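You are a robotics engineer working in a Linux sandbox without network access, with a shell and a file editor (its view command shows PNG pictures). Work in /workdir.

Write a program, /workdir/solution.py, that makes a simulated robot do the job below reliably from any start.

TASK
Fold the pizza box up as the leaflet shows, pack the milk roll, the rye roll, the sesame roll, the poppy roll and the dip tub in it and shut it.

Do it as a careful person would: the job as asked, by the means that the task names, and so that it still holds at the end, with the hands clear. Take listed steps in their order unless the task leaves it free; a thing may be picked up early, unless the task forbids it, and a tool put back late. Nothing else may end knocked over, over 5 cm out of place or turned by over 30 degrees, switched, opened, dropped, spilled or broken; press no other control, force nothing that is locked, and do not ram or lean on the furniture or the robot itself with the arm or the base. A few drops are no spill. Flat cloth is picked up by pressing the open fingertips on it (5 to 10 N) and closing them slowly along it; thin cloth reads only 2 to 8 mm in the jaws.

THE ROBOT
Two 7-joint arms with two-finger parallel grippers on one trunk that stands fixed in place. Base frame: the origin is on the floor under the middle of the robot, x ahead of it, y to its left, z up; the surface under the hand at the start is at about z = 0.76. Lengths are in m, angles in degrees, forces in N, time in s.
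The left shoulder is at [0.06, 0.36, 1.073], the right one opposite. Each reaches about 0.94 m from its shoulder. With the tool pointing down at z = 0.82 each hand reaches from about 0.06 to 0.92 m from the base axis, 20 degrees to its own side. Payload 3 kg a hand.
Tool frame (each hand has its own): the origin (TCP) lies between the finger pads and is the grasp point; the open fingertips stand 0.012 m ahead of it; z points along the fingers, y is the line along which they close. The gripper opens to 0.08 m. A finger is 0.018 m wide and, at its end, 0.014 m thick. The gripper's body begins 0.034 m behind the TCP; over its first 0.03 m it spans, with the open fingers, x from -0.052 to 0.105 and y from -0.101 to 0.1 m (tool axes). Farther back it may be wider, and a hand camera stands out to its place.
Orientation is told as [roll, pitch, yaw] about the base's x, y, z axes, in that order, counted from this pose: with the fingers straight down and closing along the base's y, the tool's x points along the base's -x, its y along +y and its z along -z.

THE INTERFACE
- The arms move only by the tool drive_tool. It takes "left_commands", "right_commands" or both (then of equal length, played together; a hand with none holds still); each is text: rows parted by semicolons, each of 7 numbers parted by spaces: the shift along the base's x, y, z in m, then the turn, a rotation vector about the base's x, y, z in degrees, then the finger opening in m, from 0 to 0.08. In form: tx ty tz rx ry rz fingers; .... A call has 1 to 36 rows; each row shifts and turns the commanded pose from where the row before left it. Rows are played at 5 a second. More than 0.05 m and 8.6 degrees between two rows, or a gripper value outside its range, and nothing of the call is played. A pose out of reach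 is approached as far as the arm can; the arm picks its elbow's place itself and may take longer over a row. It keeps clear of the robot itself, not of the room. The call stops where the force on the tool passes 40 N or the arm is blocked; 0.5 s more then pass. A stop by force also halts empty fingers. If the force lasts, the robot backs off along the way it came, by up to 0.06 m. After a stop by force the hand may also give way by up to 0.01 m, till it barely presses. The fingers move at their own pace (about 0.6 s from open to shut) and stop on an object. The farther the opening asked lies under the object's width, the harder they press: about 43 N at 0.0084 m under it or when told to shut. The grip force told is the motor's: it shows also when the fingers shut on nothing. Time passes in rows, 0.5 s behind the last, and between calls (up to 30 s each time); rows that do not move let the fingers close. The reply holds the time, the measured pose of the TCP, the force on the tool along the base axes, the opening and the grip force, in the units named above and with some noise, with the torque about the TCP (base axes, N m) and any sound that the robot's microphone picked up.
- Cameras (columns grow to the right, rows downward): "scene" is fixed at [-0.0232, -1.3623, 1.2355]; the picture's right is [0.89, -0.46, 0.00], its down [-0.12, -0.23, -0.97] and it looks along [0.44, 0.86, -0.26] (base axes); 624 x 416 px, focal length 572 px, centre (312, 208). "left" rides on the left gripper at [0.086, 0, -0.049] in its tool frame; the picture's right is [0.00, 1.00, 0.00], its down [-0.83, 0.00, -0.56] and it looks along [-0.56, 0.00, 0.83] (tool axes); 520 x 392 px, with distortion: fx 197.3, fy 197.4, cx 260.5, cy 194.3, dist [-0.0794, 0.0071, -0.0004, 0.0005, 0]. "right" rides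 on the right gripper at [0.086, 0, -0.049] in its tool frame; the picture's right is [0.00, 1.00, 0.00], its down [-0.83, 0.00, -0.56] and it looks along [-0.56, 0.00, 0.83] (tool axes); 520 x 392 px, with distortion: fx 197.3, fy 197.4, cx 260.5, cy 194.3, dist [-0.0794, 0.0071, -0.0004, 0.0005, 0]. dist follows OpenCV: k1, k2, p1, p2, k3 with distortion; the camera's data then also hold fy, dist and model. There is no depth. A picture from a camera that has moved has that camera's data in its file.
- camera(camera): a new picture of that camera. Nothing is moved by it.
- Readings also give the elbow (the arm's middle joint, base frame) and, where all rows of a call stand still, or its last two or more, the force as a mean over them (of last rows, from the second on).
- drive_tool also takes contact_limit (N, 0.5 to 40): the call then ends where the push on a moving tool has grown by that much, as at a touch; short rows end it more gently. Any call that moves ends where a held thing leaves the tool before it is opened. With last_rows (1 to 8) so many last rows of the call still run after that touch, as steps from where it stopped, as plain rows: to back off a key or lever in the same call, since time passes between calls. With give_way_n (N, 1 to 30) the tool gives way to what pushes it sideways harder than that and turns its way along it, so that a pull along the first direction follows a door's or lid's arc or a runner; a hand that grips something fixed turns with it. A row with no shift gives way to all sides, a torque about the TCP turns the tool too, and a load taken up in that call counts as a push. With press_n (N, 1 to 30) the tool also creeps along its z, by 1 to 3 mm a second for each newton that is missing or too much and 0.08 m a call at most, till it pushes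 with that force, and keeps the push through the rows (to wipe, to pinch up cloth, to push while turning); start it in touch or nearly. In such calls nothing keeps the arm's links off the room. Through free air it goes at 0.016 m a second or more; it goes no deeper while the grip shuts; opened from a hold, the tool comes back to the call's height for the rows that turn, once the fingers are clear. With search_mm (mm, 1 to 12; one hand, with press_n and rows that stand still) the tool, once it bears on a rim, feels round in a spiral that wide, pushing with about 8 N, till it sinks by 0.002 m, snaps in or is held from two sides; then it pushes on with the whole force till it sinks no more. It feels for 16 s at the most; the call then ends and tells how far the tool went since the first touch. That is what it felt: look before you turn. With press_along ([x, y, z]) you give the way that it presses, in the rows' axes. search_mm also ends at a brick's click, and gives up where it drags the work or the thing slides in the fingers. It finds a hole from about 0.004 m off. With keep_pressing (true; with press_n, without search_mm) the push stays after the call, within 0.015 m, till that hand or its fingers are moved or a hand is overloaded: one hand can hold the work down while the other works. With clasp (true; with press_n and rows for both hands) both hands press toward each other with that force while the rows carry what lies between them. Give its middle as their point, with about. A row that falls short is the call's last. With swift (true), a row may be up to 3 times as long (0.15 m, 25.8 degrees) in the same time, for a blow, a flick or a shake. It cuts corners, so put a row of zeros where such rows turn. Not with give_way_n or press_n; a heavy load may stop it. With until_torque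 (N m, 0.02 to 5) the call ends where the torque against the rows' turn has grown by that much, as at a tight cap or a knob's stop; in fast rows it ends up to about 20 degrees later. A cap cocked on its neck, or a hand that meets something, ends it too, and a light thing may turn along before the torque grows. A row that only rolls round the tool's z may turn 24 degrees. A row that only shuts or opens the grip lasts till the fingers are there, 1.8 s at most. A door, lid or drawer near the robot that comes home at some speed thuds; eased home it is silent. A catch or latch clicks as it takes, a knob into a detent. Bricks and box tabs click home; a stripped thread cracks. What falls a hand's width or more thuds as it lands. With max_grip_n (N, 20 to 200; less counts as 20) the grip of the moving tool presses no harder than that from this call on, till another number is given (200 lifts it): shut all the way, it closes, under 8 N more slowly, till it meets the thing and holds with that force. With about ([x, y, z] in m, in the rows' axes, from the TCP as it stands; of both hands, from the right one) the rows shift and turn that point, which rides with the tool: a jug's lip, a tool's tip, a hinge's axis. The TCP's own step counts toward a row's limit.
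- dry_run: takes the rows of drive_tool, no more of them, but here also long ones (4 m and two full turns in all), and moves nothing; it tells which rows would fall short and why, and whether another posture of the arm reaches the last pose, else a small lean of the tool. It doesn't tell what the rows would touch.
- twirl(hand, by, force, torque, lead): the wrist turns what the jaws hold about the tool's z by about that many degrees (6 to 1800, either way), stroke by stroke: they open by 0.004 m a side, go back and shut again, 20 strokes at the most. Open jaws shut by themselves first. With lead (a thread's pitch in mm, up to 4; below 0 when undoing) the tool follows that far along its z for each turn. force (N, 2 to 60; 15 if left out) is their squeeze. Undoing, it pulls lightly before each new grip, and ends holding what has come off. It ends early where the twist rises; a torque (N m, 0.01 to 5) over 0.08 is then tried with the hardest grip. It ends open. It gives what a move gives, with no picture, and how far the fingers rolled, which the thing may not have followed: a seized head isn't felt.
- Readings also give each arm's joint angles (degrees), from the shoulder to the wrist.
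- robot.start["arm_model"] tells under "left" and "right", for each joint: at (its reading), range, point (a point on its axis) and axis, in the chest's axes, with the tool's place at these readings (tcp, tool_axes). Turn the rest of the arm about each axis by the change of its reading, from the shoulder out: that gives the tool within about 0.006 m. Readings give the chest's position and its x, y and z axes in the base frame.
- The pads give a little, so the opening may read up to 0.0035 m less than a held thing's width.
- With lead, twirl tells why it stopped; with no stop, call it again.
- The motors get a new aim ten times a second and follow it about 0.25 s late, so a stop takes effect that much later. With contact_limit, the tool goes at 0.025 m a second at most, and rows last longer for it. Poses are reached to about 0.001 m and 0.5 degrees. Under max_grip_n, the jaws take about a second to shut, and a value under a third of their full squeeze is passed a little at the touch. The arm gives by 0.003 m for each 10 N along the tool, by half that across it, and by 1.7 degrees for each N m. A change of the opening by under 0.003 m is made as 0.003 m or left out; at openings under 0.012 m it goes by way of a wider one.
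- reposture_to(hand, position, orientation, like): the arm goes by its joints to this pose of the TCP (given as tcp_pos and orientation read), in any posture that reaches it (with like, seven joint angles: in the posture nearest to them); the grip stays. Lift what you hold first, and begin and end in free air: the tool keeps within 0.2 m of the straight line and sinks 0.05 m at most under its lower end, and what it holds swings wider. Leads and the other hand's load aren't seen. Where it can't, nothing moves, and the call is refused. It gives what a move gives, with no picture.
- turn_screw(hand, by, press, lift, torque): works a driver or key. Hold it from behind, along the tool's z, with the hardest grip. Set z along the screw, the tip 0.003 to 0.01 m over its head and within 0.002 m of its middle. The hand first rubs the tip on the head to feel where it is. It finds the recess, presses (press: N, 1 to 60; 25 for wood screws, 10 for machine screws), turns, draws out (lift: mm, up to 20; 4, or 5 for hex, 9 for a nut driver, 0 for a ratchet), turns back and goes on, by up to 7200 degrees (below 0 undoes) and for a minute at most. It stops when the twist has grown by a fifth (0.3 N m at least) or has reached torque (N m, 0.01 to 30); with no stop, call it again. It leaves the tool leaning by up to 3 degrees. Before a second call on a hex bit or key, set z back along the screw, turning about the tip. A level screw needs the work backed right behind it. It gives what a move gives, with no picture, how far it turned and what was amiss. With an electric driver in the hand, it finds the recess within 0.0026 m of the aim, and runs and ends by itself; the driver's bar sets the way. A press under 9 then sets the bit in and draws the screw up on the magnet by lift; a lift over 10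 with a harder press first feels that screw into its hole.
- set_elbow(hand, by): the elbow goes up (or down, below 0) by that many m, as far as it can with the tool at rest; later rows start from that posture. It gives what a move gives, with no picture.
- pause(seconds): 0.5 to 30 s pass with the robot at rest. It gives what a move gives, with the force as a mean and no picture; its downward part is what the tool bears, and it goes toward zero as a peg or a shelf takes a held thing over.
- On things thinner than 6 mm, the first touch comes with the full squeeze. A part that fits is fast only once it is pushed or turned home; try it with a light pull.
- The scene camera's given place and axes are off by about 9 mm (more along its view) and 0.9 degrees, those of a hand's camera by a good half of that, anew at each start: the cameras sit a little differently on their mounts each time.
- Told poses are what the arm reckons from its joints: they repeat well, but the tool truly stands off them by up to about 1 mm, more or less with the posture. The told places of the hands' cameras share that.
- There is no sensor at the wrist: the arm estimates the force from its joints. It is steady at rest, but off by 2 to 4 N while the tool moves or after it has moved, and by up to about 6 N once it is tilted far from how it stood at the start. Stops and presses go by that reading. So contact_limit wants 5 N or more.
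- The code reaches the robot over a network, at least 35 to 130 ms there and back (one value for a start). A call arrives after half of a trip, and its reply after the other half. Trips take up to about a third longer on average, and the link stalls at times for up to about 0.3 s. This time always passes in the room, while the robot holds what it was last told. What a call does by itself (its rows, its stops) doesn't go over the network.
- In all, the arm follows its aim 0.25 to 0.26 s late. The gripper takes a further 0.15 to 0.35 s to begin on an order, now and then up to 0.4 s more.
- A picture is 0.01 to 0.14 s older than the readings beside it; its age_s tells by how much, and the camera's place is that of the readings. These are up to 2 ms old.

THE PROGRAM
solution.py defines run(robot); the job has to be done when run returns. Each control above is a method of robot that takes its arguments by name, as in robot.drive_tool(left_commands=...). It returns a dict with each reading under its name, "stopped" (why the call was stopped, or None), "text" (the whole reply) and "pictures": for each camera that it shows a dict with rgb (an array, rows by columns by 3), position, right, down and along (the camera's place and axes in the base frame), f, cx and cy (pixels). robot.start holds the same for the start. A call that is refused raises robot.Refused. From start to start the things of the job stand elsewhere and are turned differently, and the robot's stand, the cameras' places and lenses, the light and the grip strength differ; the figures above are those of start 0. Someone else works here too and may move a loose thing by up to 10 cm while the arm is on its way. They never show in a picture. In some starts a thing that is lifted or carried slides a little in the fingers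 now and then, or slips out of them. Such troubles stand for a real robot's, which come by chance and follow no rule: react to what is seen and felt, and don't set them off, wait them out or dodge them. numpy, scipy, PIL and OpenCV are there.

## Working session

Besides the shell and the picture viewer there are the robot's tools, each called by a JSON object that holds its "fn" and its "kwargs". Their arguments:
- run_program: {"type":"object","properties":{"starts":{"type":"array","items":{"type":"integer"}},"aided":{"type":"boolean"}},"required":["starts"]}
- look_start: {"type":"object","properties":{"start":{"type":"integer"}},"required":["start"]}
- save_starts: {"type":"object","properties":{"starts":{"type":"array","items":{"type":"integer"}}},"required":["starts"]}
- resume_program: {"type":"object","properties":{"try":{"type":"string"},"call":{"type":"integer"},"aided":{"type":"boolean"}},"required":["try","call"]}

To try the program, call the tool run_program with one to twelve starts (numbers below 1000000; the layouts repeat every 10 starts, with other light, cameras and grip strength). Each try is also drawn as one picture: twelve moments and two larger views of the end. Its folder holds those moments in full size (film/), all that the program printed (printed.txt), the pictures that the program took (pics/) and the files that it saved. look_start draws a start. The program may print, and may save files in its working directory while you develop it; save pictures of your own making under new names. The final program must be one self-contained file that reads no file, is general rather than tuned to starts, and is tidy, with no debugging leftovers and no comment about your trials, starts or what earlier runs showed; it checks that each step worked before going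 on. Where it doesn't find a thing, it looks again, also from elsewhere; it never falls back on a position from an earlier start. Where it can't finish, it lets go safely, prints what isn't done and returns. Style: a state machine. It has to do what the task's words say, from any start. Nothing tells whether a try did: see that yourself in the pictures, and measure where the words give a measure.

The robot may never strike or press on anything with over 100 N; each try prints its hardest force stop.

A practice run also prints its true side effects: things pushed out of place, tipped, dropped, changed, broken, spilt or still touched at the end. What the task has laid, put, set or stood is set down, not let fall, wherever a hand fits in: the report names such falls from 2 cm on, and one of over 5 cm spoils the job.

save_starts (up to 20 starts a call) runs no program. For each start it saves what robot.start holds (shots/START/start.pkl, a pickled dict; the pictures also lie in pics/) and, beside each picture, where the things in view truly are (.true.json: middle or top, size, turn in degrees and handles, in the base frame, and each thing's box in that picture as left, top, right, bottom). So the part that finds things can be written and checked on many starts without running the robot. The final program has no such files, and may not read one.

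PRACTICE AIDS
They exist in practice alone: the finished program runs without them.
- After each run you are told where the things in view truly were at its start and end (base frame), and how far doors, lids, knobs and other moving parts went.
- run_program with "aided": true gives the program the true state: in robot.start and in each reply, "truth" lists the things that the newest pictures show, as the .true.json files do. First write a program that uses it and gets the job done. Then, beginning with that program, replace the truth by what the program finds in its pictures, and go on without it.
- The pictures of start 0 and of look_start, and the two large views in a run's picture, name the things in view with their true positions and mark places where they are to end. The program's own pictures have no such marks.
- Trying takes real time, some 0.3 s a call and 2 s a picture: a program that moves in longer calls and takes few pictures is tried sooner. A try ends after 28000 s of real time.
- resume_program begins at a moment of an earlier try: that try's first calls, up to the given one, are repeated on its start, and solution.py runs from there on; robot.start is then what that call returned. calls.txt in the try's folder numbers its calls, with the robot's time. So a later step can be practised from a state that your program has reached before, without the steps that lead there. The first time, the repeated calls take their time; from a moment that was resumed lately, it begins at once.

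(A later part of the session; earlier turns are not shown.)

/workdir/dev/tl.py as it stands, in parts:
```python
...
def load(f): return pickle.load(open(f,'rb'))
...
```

```bash
cd /workdir; cat dev/lib1.py; echo -----; cat dev/kin.py; echo ----; cat tmp/vt.py tmp/v6.py tmp/v3.py; cat cat.py; ls runs | tail -20
```

```text
import pickle
import numpy as np, cv2
from scipy.spatial.transform import Rotation as Rot

L, R_ = 'left', 'right'
R0 = np.diag([-1.0, 1.0, -1.0])
V = lambda *a: np.array(a, float)
sin = lambda a: np.sin(np.radians(a))
cos = lambda a: np.cos(np.radians(a))
def rpy(r, p, y): return Rot.from_euler('xyz', [r, p, y], degrees=True).as_matrix() @ R0
def rot(axis, deg):
    a = np.array(axis, float); return Rot.from_rotvec(a / np.linalg.norm(a) * np.radians(deg)).as_matrix()

class Frame:
    def __init__(s, x, y, th, z=0.76): s.o = V(x, y, z); s.th = th; s.M = rot((0, 0, 1), th)
    def p(s, v): return s.o + s.M @ np.array(v, float)
    def inv(s, p): return s.M.T @ (np.array(p) - s.o)
    def __repr__(s): return '(%.4f, %.4f, %.1f)' % (s.o[0], s.o[1], s.th)
    def pose(s, at, yaw, lx=0, ly=0, w=None, on=(0, 0, 0)):
        """the point `on` (tool axes, from the middle of the fingertips) lies at `at`; the hand's top leans lx toward +x, ly toward +y"""
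        yaw_ = s.th + yaw
        lean = s.M @ rot((1, 0, 0), -ly) @ rot((0, 1, 0), lx) @ s.M.T
        R = lean @ rpy(0, 0, yaw_)
        return Pose(s.p(at) - R @ (V(*on) + V(0, 0, 0.012)), lean, yaw_, w)

class Pose:
    def __init__(s, p, lean, yaw, w): s.p, s.lean, s.yaw, s.w = np.array(p, float), lean, yaw, w
    @property
    def R(s): return s.lean @ rpy(0, 0, s.yaw)
    def moved(s, d, w=None): return Pose(s.p + np.array(d), s.lean, s.yaw, s.w if w is None else w)
    def toward(s, o, t):
        rv = Rot.from_matrix(o.lean @ s.lean.T).as_rotvec()
        return Pose(s.p + (o.p - s.p) * t, Rot.from_rotvec(rv * t).as_matrix() @ s.lean, s.yaw + (o.yaw - s.yaw) * t, o.w)

class Bot:
    def __init__(s, robot):
        s.r = robot; s.last = robot.start if 'left_tcp_pos' in robot.start else robot.pause(seconds=0.5)
        s.cmd = {}
        for h in (L, R_):
            w = min(0.08, s.last[h + '_gripper_width'])
            s.cmd[h] = s.measured(h, 0.0 if w < 0.002 else w)
    def measured(s, h, w=None):
        R = rpy(*s.last[h + '_orientation']); z = -R[:, 2]; ax = np.cross((0, 0, 1), z); n = np.linalg.norm(ax)
        lean = rot(ax, np.degrees(np.arctan2(n, z[2]))) if n > 1e-9 else np.eye(3)
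        Q = lean.T @ R @ R0; yaw = np.degrees(np.arctan2(Q[1, 0], Q[0, 0]))
        mid = -90 if h == L else 80
        return Pose(s.last[h + '_tcp_pos'], lean, (yaw - mid + 180) % 360 - 180 + mid, s.cmd[h].w if w is None else w)
    def sync(s, h): s.cmd[h] = s.measured(h)
    def force(s, h): return np.array(s.last[h + '_contact_force'])
    def move(s, ways, step=0.04, turn=8, quiet=False, **kw):
        """ways: list of {hand: Pose}"""
        hands = sorted({h for way in ways for h in way}); rows = {h: [] for h in hands}
        for way in ways:
            a = {h: s.cmd[h] for h in hands}; b = {h: way.get(h, a[h]) for h in hands}; n = 1
            for h in hands:
                if b[h].w is None: b[h] = b[h].moved(0, a[h].w)
                ang = abs(b[h].yaw - a[h].yaw) + np.degrees(Rot.from_matrix(b[h].lean @ a[h].lean.T).magnitude())
                n = max(n, int(np.ceil(max(np.linalg.norm(b[h].p - a[h].p) / step, ang / turn) - 1e-6)))
            for h in hands:
                for i in range(1, n + 1):
                    q = a[h].toward(b[h], i / n); c = s.cmd[h]
                    rows[h].append([*(q.p - c.p), *Rot.from_matrix(q.R @ c.R.T).as_rotvec(degrees=True), q.w]); s.cmd[h] = q
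        for i in range(0, len(rows[hands[0]]), 36):
            s.last = s.r.drive_tool(**{h + '_commands': '; '.join(' '.join('%.5f' % x for x in r) for r in v[i:i + 36]) for h, v in rows.items()}, **kw)
            if s.last['stopped']:
                if 'contact_limit' not in kw: print('STOPPED', s.last['stopped'][:130])
                for h in hands: s.sync(h)
                return False
            if 'out of reach' in s.last['text']: raise RuntimeError([l[:300] for l in s.last['text'].split('\n') if 'out of reach' in l])
        for h in hands:
            e = np.linalg.norm(s.measured(h).p - s.cmd[h].p)
            if e > 0.008 and not quiet and 'press_n' not in kw: print('OFF', h, round(e * 1000), s.last[h + '_joint angles'], s.force(h), [l[:200] for l in s.last['text'].split('\n') if 'short' in l or 'clear' in l or 'reach' in l])
        for l in s.last['text'].split('\n'):
            if 'ound' in l or 'hear' in l: print('SOUND', l[:150])
        return True
    def go(s, h, *poses, **kw): return s.move([{h: q} for q in poses], **kw)
    def up(s, h, z, w=None):
        c = s.cmd[h]; return c.moved((0, 0, max(0, z - c.p[2])), w)
    def over(s, h, pose, z=0.88, **kw):
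        """travel at height z to above the pose, and come down to it"""
        top = pose.moved((0, 0, max(0, z - pose.p[2])))
        return s.go(h, s.up(h, z), top, pose, **kw)
    def press(s, h, n, way=(0, 0, -1), k=3500.0, limit=0.03):
        """push on along `way` till the force is about n; the push stays"""
        way = np.array(way, float); gone = 0.0
        for _ in range(8):
            f = -s.force(h) @ way
            if f > n - 2 or gone >= limit: break
            d = min((n - f) / k, 0.005); gone += d
            if not s.go(h, s.cmd[h].moved(way * d), step=0.003, quiet=True): break
        return -s.force(h) @ way
    def hold(s, h, pose, n=24):
        s.over(h, pose.moved((0, 0, 0.012))); s.go(h, pose.moved((0, 0, -0.003)), step=0.004, quiet=True); s.press(h, n, limit=0.012)
    def tidy(s, h, pose):
        """to the pose by the joints, in the plain posture with the elbow up"""
        m = 1 if h == L else -1; az = -m * np.degrees(np.arctan2(pose.p[1] - m * 0.36, pose.p[0] - 0.06))
        e = Rot.from_matrix(pose.R @ R0).as_euler('xyz', degrees=True)
        s.last = s.r.reposture_to(hand=h, position=[float(x) for x in pose.p], orientation=[float(x) for x in e], like=[float(x) for x in (az - 15, 20, 15, 130, 0, 40, az + m * pose.yaw)])
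        s.sync(h); print('tidy', h, s.last[h + '_joint angles'], s.last['stopped'], np.round(s.cmd[h].p - pose.p, 4), round(s.cmd[h].yaw - pose.yaw, 1))
    def release(s, h, dz=0.02):
        s.go(h, s.cmd[h].moved((0, 0, dz + 0.008)), step=0.01, quiet=True); s.sync(h)

def truth(r): return {t['name'].replace('pizza box ', ''): t for t in r.get('truth', [])}
PIV = {'right side': (-.0915, 0), 'left side': (.0915, 0), 'front wall': (0, .0965), 'back wall': (0, -.0965)}
def look(b, tag='', cams=('scene',)):
    T = {}
    for c in cams: T.update(truth(b.r.camera(camera=c)))
    t = T.get('pizza box') or getattr(b, 'box', None) or {'yaw': 180, 'centre': [0.55, -0.1], 'tilt': -1}; b.box = t; th = (t['yaw'] % 360) - 180
    A = [(0, 0)] + [PIV[k] for k in PIV if k in T]; B = [t['centre'][:2]] + [T[k]['pivot'][:2] for k in PIV if k in T]
    A, B = np.array(A, float), np.array(B); a, c = A - A.mean(0), B - B.mean(0)
    if len(A) > 2: th = 0.4 * th + 0.6 * np.degrees(np.arctan2((a[:, 0] * c[:, 1] - a[:, 1] * c[:, 0]).sum(), (a * c).sum()))
    o = B.mean(0) - rot((0, 0, 1), th)[:2, :2] @ A.mean(0); F = Frame(o[0], o[1], th)
    b.ang = {**getattr(b, 'ang', {}), **{k: t['now'] for k, t in T.items() if 'now' in t}}
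    short = lambda k: ''.join(x[0] for x in k.split()) if ' ' in k else k
    print(tag, 't%.0f' % b.last['time_s'], F, 'tilt', t['tilt'], ' '.join('%s=%.0f' % (short(k), t['now']) for k, t in T.items() if 'now' in t and abs(t['now']) > 1.5), 'FL', np.round(b.force(L)).astype(int), 'FR', np.round(b.force(R_)).astype(int))
    return F
def joints(b): print('  J', b.last['left_joint angles'], b.last['right_joint angles'])
-----
"""Offline arm model: forward/inverse kinematics and a rough clearance measure."""
import numpy as np
from scipy.spatial.transform import Rotation as Rot
DH = [(0, .333, 0), (0, 0, -90), (0, .316, 90), (.0825, 0, 90), (-.0825, .384, -90), (0, 0, 90), (.088, 0, 90)]
LO = np.array([-164, -99, -164, 6, -164, -33, -209.]); HI = np.array([164, 99, 164, 174, 164, 179, 119.])
def frames(h, j):
    s = 1 if h == 'right' else -1
    q = np.radians([s * j[0], j[1], s * j[2], -j[3], s * j[4], 180 - j[5], s * j[6] + 45])
    T = np.eye(4); T[:3, 3] = (0.06, -0.36 * s, 0.74); out = []
    for (a, d, al), t in zip(DH, q):
        ca, sa = np.cos(np.radians(al)), np.sin(np.radians(al)); c, n = np.cos(t), np.sin(t)
        T = T @ np.array([[c, -n, 0, a], [n * ca, c * ca, -sa, -d * sa], [n * sa, c * sa, ca, d * ca], [0, 0, 0, 1]]); out.append(T)
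    E = np.eye(4); E[:3, :3] = Rot.from_euler('z', 135, degrees=True).as_matrix(); E[2, 3] = 0.207
    out.append(T @ E); return out
def jac(h, Fs):
    s = 1 if h == 'right' else -1; sg = [s, 1, s, -1, s, -1, s]; p = Fs[7][:3, 3]
    return np.array([np.r_[np.cross(F[:3, 2], p - F[:3, 3]), F[:3, 2]] * g for F, g in zip(Fs[:7], sg)]).T
HOME = np.array([10, -10, 5, 125, 2, 65, 15.])
def ik(h, p, R, j, it=60, bias=0.05):
    j = np.array(j, float)
    for k in range(it):
        Fs = frames(h, j); T = Fs[7]
        e = np.r_[p - T[:3, 3], Rot.from_matrix(R @ T[:3, :3].T).as_rotvec()]
        if np.linalg.norm(e) < 1e-4 and k > 5: break
        J = jac(h, Fs); Ji = J.T @ np.linalg.inv(J @ J.T + 1e-4 * np.eye(6))
        d = Ji @ e + (np.eye(7) - Ji @ J) @ (np.radians(HOME - j) * [1, 1, 1, 1, 1, 1, 0]) * bias * (k < 5)
        d *= min(1, 0.2 / max(1e-9, np.abs(d).max())); j = np.clip(j + np.degrees(d), LO, HI)
    return j, np.linalg.norm(e[:3]), np.degrees(np.linalg.norm(e[3:]))
def track(h, p, R, j):
    T = frames(h, j)[7]; p0, R0 = T[:3, 3], T[:3, :3]; rv = Rot.from_matrix(R @ R0.T).as_rotvec()
    n = int(max(np.linalg.norm(p - p0) / 0.03, np.linalg.norm(rv) / 0.12)) + 1
    for i in range(1, n + 1): j, a, b = ik(h, p0 + (p - p0) * i / n, Rot.from_rotvec(rv * i / n).as_matrix() @ R0, j, it=8 if i < n else 40)
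    return j, a, b
def spheres(h, j, w=0.08):
    Fs = frames(h, j); P = [F[:3, 3] for F in Fs]; out = []
    def seg(a, b, r, n, nm):
        for t in np.linspace(0, 1, n): out.append((a + (b - a) * t, r, nm))
    s = 1 if h == 'right' else -1
    seg(np.array([0.06, -0.36 * s, 0.78]), P[0], 0.075, 7, 'base'); seg(P[1] - Fs[1][:3, 2] * .06, P[1] + Fs[1][:3, 2] * .06, .06, 3, 'shoulder')
    seg(P[1], P[2], .06, 7, 'upper'); seg(P[3] - Fs[3][:3, 2] * .06, P[3] + Fs[3][:3, 2] * .06, .06, 3, 'elbow')
    a = P[4] - Fs[4][:3, 2] * .384
    seg(a, P[4] - Fs[4][:3, 2] * .22, .06, 4, 'fore'); seg(P[4] - Fs[4][:3, 2] * .2 + Fs[4][:3, 1] * .07, P[4] + Fs[4][:3, 1] * .08, .04, 5, 'fore2')
    seg(P[4] - Fs[4][:3, 1] * .01, P[4] + Fs[4][:3, 1] * .07, .058, 3, 'wrist'); seg(P[6] - Fs[6][:3, 2] * .05, P[6] + Fs[6][:3, 2] * .08, .047, 5, 'link7')
    T = Fs[7]; t = lambda *v: T[:3, 3] + T[:3, :3] @ np.array(v)
    for z in (-.058, -.08): seg(t(0, -.078, z), t(0, .078, z), .026, 7, 'hand')
    seg(t(.03, 0, -.1), t(.09, 0, -.062), .014, 4, 'stalk'); seg(t(.09, -.01, -.065), t(.09, .01, -.065), .022, 2, 'cam'); out.append((t(-.038, 0, -.08), .02, 'box'))
    for g in (-1, 1): seg(t(0, g * (w / 2 + .007), .003), t(0, g * (w / 2 + .012), -.03), .011, 3, 'finger')
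    return np.array([o[0] for o in out]), np.array([o[1] for o in out]), [o[2] for o in out]
def gap(A, B):
    D = np.linalg.norm(A[0][:, None] - B[0][None], axis=2) - A[1][:, None] - B[1][None]
    i, k = np.unravel_index(D.argmin(), D.shape); return D[i, k], A[2][i], B[2][k]
def selfgap(A):
    a = [i for i, n in enumerate(A[2]) if n in ('base', 'shoulder')]; b = [i for i, n in enumerate(A[2]) if n in ('fore2', 'wrist', 'link7', 'hand', 'stalk', 'cam', 'box')]
    sub = lambda I: (A[0][I], A[1][I], [A[2][i] for i in I]); return gap(sub(a), sub(b))
def check(tag, poses, J=None):
    """poses: {hand: [(p, R, w), ...]} tracked in turn from HOME"""
    S = {}; txt = tag; J = dict(J or {})
    for h, ps in poses.items():
        j = J.get(h, HOME)
        for p, R, w in ps: j, a, b = track(h, np.array(p), R, j)
        J[h] = j; S[h] = spheres(h, j, w)
        txt += ' | %s %s' % (h[0], np.round(j).astype(int).tolist()) + (' MISS %.0fmm %.0fdeg' % (a * 1000, b) if a > .001 or b > .5 else '')
        g = selfgap(S[h])
        if g[0] < .05: txt += ' SELF %.0f %s %s' % (g[0] * 1000, g[1], g[2])
    if len(S) == 2: g = gap(S['left'], S['right']); txt += ' | gap %.0f %s %s' % (g[0] * 1000, g[1], g[2])
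    print(txt); return J
def best(h, p, R, w=0.0, other=None, n=40, seed=0, top=2):
    rng = np.random.default_rng(seed); res = []
    for k in range(n):
        j0 = HOME + rng.normal(size=7) * [50, 40, 60, 30, 70, 40, 70]
        j, a, b = ik(h, np.array(p), R, np.clip(j0, LO, HI), it=80, bias=0)
        if a > .0005 or b > .3: continue
        S = spheres(h, j, w); m = np.min(np.minimum(j - LO, HI - j)); g = selfgap(S)[0]
        if other is not None: g = min(g, gap(S, other)[0])
        arm = [i for i, nm in enumerate(S[2]) if nm in ('elbow', 'fore', 'fore2', 'wrist')]
        low = np.min(S[0][arm, 2] - S[1][arm]) - 0.76
        res.append((min(m, 25) + min(g, .06) * 500 + min(low, .08) * 300 - 0.03 * np.abs(j - HOME)[:6].sum(), np.round(j).astype(int).tolist(), int(m), int(g * 1000), int(low * 1000)))
    return sorted(res, reverse=True)[:top]
----
import glob, pickle, json, time, sys
exec(''.join(open(f).read() for f in sorted(glob.glob('/workdir/fin/[a-c]*.py'))))
def start_views(i):
    s=pickle.load(open(f'/workdir/shots/{i}/start.pkl','rb')); sp=robot_spheres(s)
    T={}
    for c in ('scene','left','right'): T.update({t['name']:t for t in json.load(open(f'/workdir/shots/{i}/pics/000_{c}.true.json'))['things']})
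    return [View(h,s['pictures'][h],sp,np.zeros(6)) for h in HANDS],T
def draw(v,F,ang,k=2,reach=3):
    im=cv2.resize(v.picture['rgb'][...,::-1],None,fx=k,fy=k,interpolation=cv2.INTER_CUBIC).copy()
    n,l,px,nr,ok=find_edges(v,F,ang,reach); ex=v.project(F.world(edge_points(fold(ang))[n]+l))
    for p,e,o in zip(px,ex,ok):
        cv2.circle(im,tuple(np.round((e+.5)*k-.5).astype(int)),1,(255,0,0) if o else (0,0,255),-1)
        if o and np.linalg.norm(p-e)>1: cv2.line(im,tuple(np.round((e+.5)*k-.5).astype(int)),tuple(np.round((p+.5)*k-.5).astype(int)),(0,255,0),1)
    return im
def load_look(f):
    d=pickle.load(open(f,'rb')); mounts={}
    d['V']=[View(h,p,s,mounts.setdefault(h,m)) for h,p,s,m in d['views']]
    fr=lambda q: q and Frame(q['x'],q['y'],q['angle'])
    d['F0'],d['A0'],d['F']=fr(d['before'][0]),d['before'][1],fr(d['true']); return d
exec(open('/workdir/tmp/vt.py').read())
ims=[]
for f in sys.argv[1:]:
    d=load_look(f); F,A=fit_box(d['V'],d['F0'],d['A0'],d['creases']); 
    for v in d['V']: ims.append(draw(v,F,A,k=1.25))
while len(ims)%3: ims.append(ims[0]*0)
cv2.imwrite('/workdir/tmp/v.png',np.vstack([np.hstack(ims[i:i+3]) for i in range(0,len(ims),3)]))
exec(open('/workdir/tmp/vt.py').read())
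EDGE=[.4,.4,.35,.4,.4,.5,.35,.4,.4,.5]
for i in range(20):
    V,T=start_views(i); y=T['pizza box']['centre'][1]; t=time.time(); DEBUG.clear()
    G=find_goods(V[0],(EDGE[i%10],y+0.1),(EDGE[i%10]+0.4,y+0.6)); D={d[0]:d[1:] for d in DEBUG}
    print(i,'%.1fs'%(time.time()-t),' | '.join('%s %s'%(k[:3],'%2.0f %.2f %.1f %.2f'%(np.linalg.norm(G[k]-T[k]['centre'][:2])*1000,*D[k]) if k in G else '----') for k in GOODS))
import sys,glob,cv2,numpy as np
# cat.py RUN name[:x0,y0,x1,y1] ... -> tmp/v.png
d=sorted(glob.glob('/workdir/runs/%s*'%sys.argv[1]))[-1]; ims=[]
for a in sys.argv[2:]:
    n,*c=a.split(':'); f=(glob.glob(d+'/pics/'+n+'*.png')+glob.glob(d+'/'+n+'*.png'))[0]; im=cv2.imread(f)
    if c: x0,y0,x1,y1=map(int,c[0].split(',')); im=im[y0:y1,x0:x1]
    ims.append(cv2.resize(im,None,fx=392/im.shape[0],fy=392/im.shape[0],interpolation=cv2.INTER_CUBIC)[:392])
rows=[np.hstack(ims[i:i+3]) for i in range(0,len(ims),3)]; W=max(r.shape[1] for r in rows)
cv2.imwrite('/workdir/tmp/v.png',np.vstack([np.pad(r,((0,0),(0,W-r.shape[1]),(0,0))) for r in rows]))
027_start7
028_start7
029_start7
030_start7
031_start7
032_start7
033_start7
034_start7
035_start7
036_start7
037_start7
038_start7
039_start7
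040_start7
041_start7
042_start7
043_start7
044_start7
045_start7
046_start6
```

```bash
cd /workdir; ls runs/044_start7 runs/044_start7/pics | head -80; python - <<'E'
import json
T=json.load(open('/workdir/shots/3/pics/000_left.true.json'))
for t in T['things']:
    if 'roll' in t['name'] or 'tub' in t['name'] or 'board' in t['name']: print(t)
E
```

```text
runs/044_start7:
calls.txt
film
film.png
pics
printed.txt
solution.py

runs/044_start7/pics:
331_scene.json
331_scene.png
332_left.json
332_left.png
333_right.json
333_right.png
335_left.json
335_left.png
344_left.json
344_left.png
347_left.json
347_left.png
356_left.json
356_left.png
358_left.json
358_left.png
368_left.json
368_left.png
370_left.json
370_left.png
383_left.json
383_left.png
385_left.json
385_left.png
399_left.json
399_left.png
400_scene.json
400_scene.png
401_left.json
401_left.png
402_right.json
402_right.png
406_scene.json
406_scene.png
407_left.json
407_left.png
408_right.json
408_right.png
410_scene.json
410_scene.png
411_left.json
411_left.png
412_right.json
412_right.png
414_scene.json
414_scene.png
415_left.json
415_left.png
416_right.json
416_right.png
418_scene.json
418_scene.png
419_left.json
419_left.png
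420_right.json
420_right.png
422_scene.json
422_scene.png
423_left.json
423_left.png
424_right.json
424_right.png
426_scene.json
426_scene.png
427_left.json
427_left.png
428_right.json
428_right.png
430_scene.json
430_scene.png
431_left.json
{'name': 'milk roll', 'centre': [0.47, 0.145, 0.782], 'size': [0.054, 0.05, 0.027], 'yaw': -77.0, 'tilt': 0, 'foot_top_z': [0.768, 0.795], 'box': [239, 88, 269, 119]}
{'name': 'rye roll', 'centre': [0.488, 0.063, 0.781], 'size': [0.054, 0.05, 0.027], 'yaw': -52.0, 'tilt': 0, 'foot_top_z': [0.768, 0.795], 'box': [196, 98, 227, 130]}
{'name': 'sesame roll', 'centre': [0.554, 0.164, 0.781], 'size': [0.054, 0.05, 0.026], 'yaw': -27.0, 'tilt': 0, 'foot_top_z': [0.768, 0.794], 'box': [250, 133, 277, 160]}
{'name': 'poppy roll', 'centre': [0.572, 0.082, 0.781], 'size': [0.054, 0.05, 0.027], 'yaw': -2.0, 'tilt': 0, 'foot_top_z': [0.768, 0.795], 'box': [214, 143, 238, 167]}
{'name': 'dip tub', 'centre': [0.671, 0.062, 0.773], 'size': [0.053, 0.053, 0.026], 'yaw': -99.0, 'tilt': 0, 'foot_top_z': [0.76, 0.786], 'box': [210, 182, 232, 204]}
```

```bash
cd /workdir; python cat.py 044 335_left 344_left 347_left 358_left 385_left 399_left
```

```text
(no output)
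```

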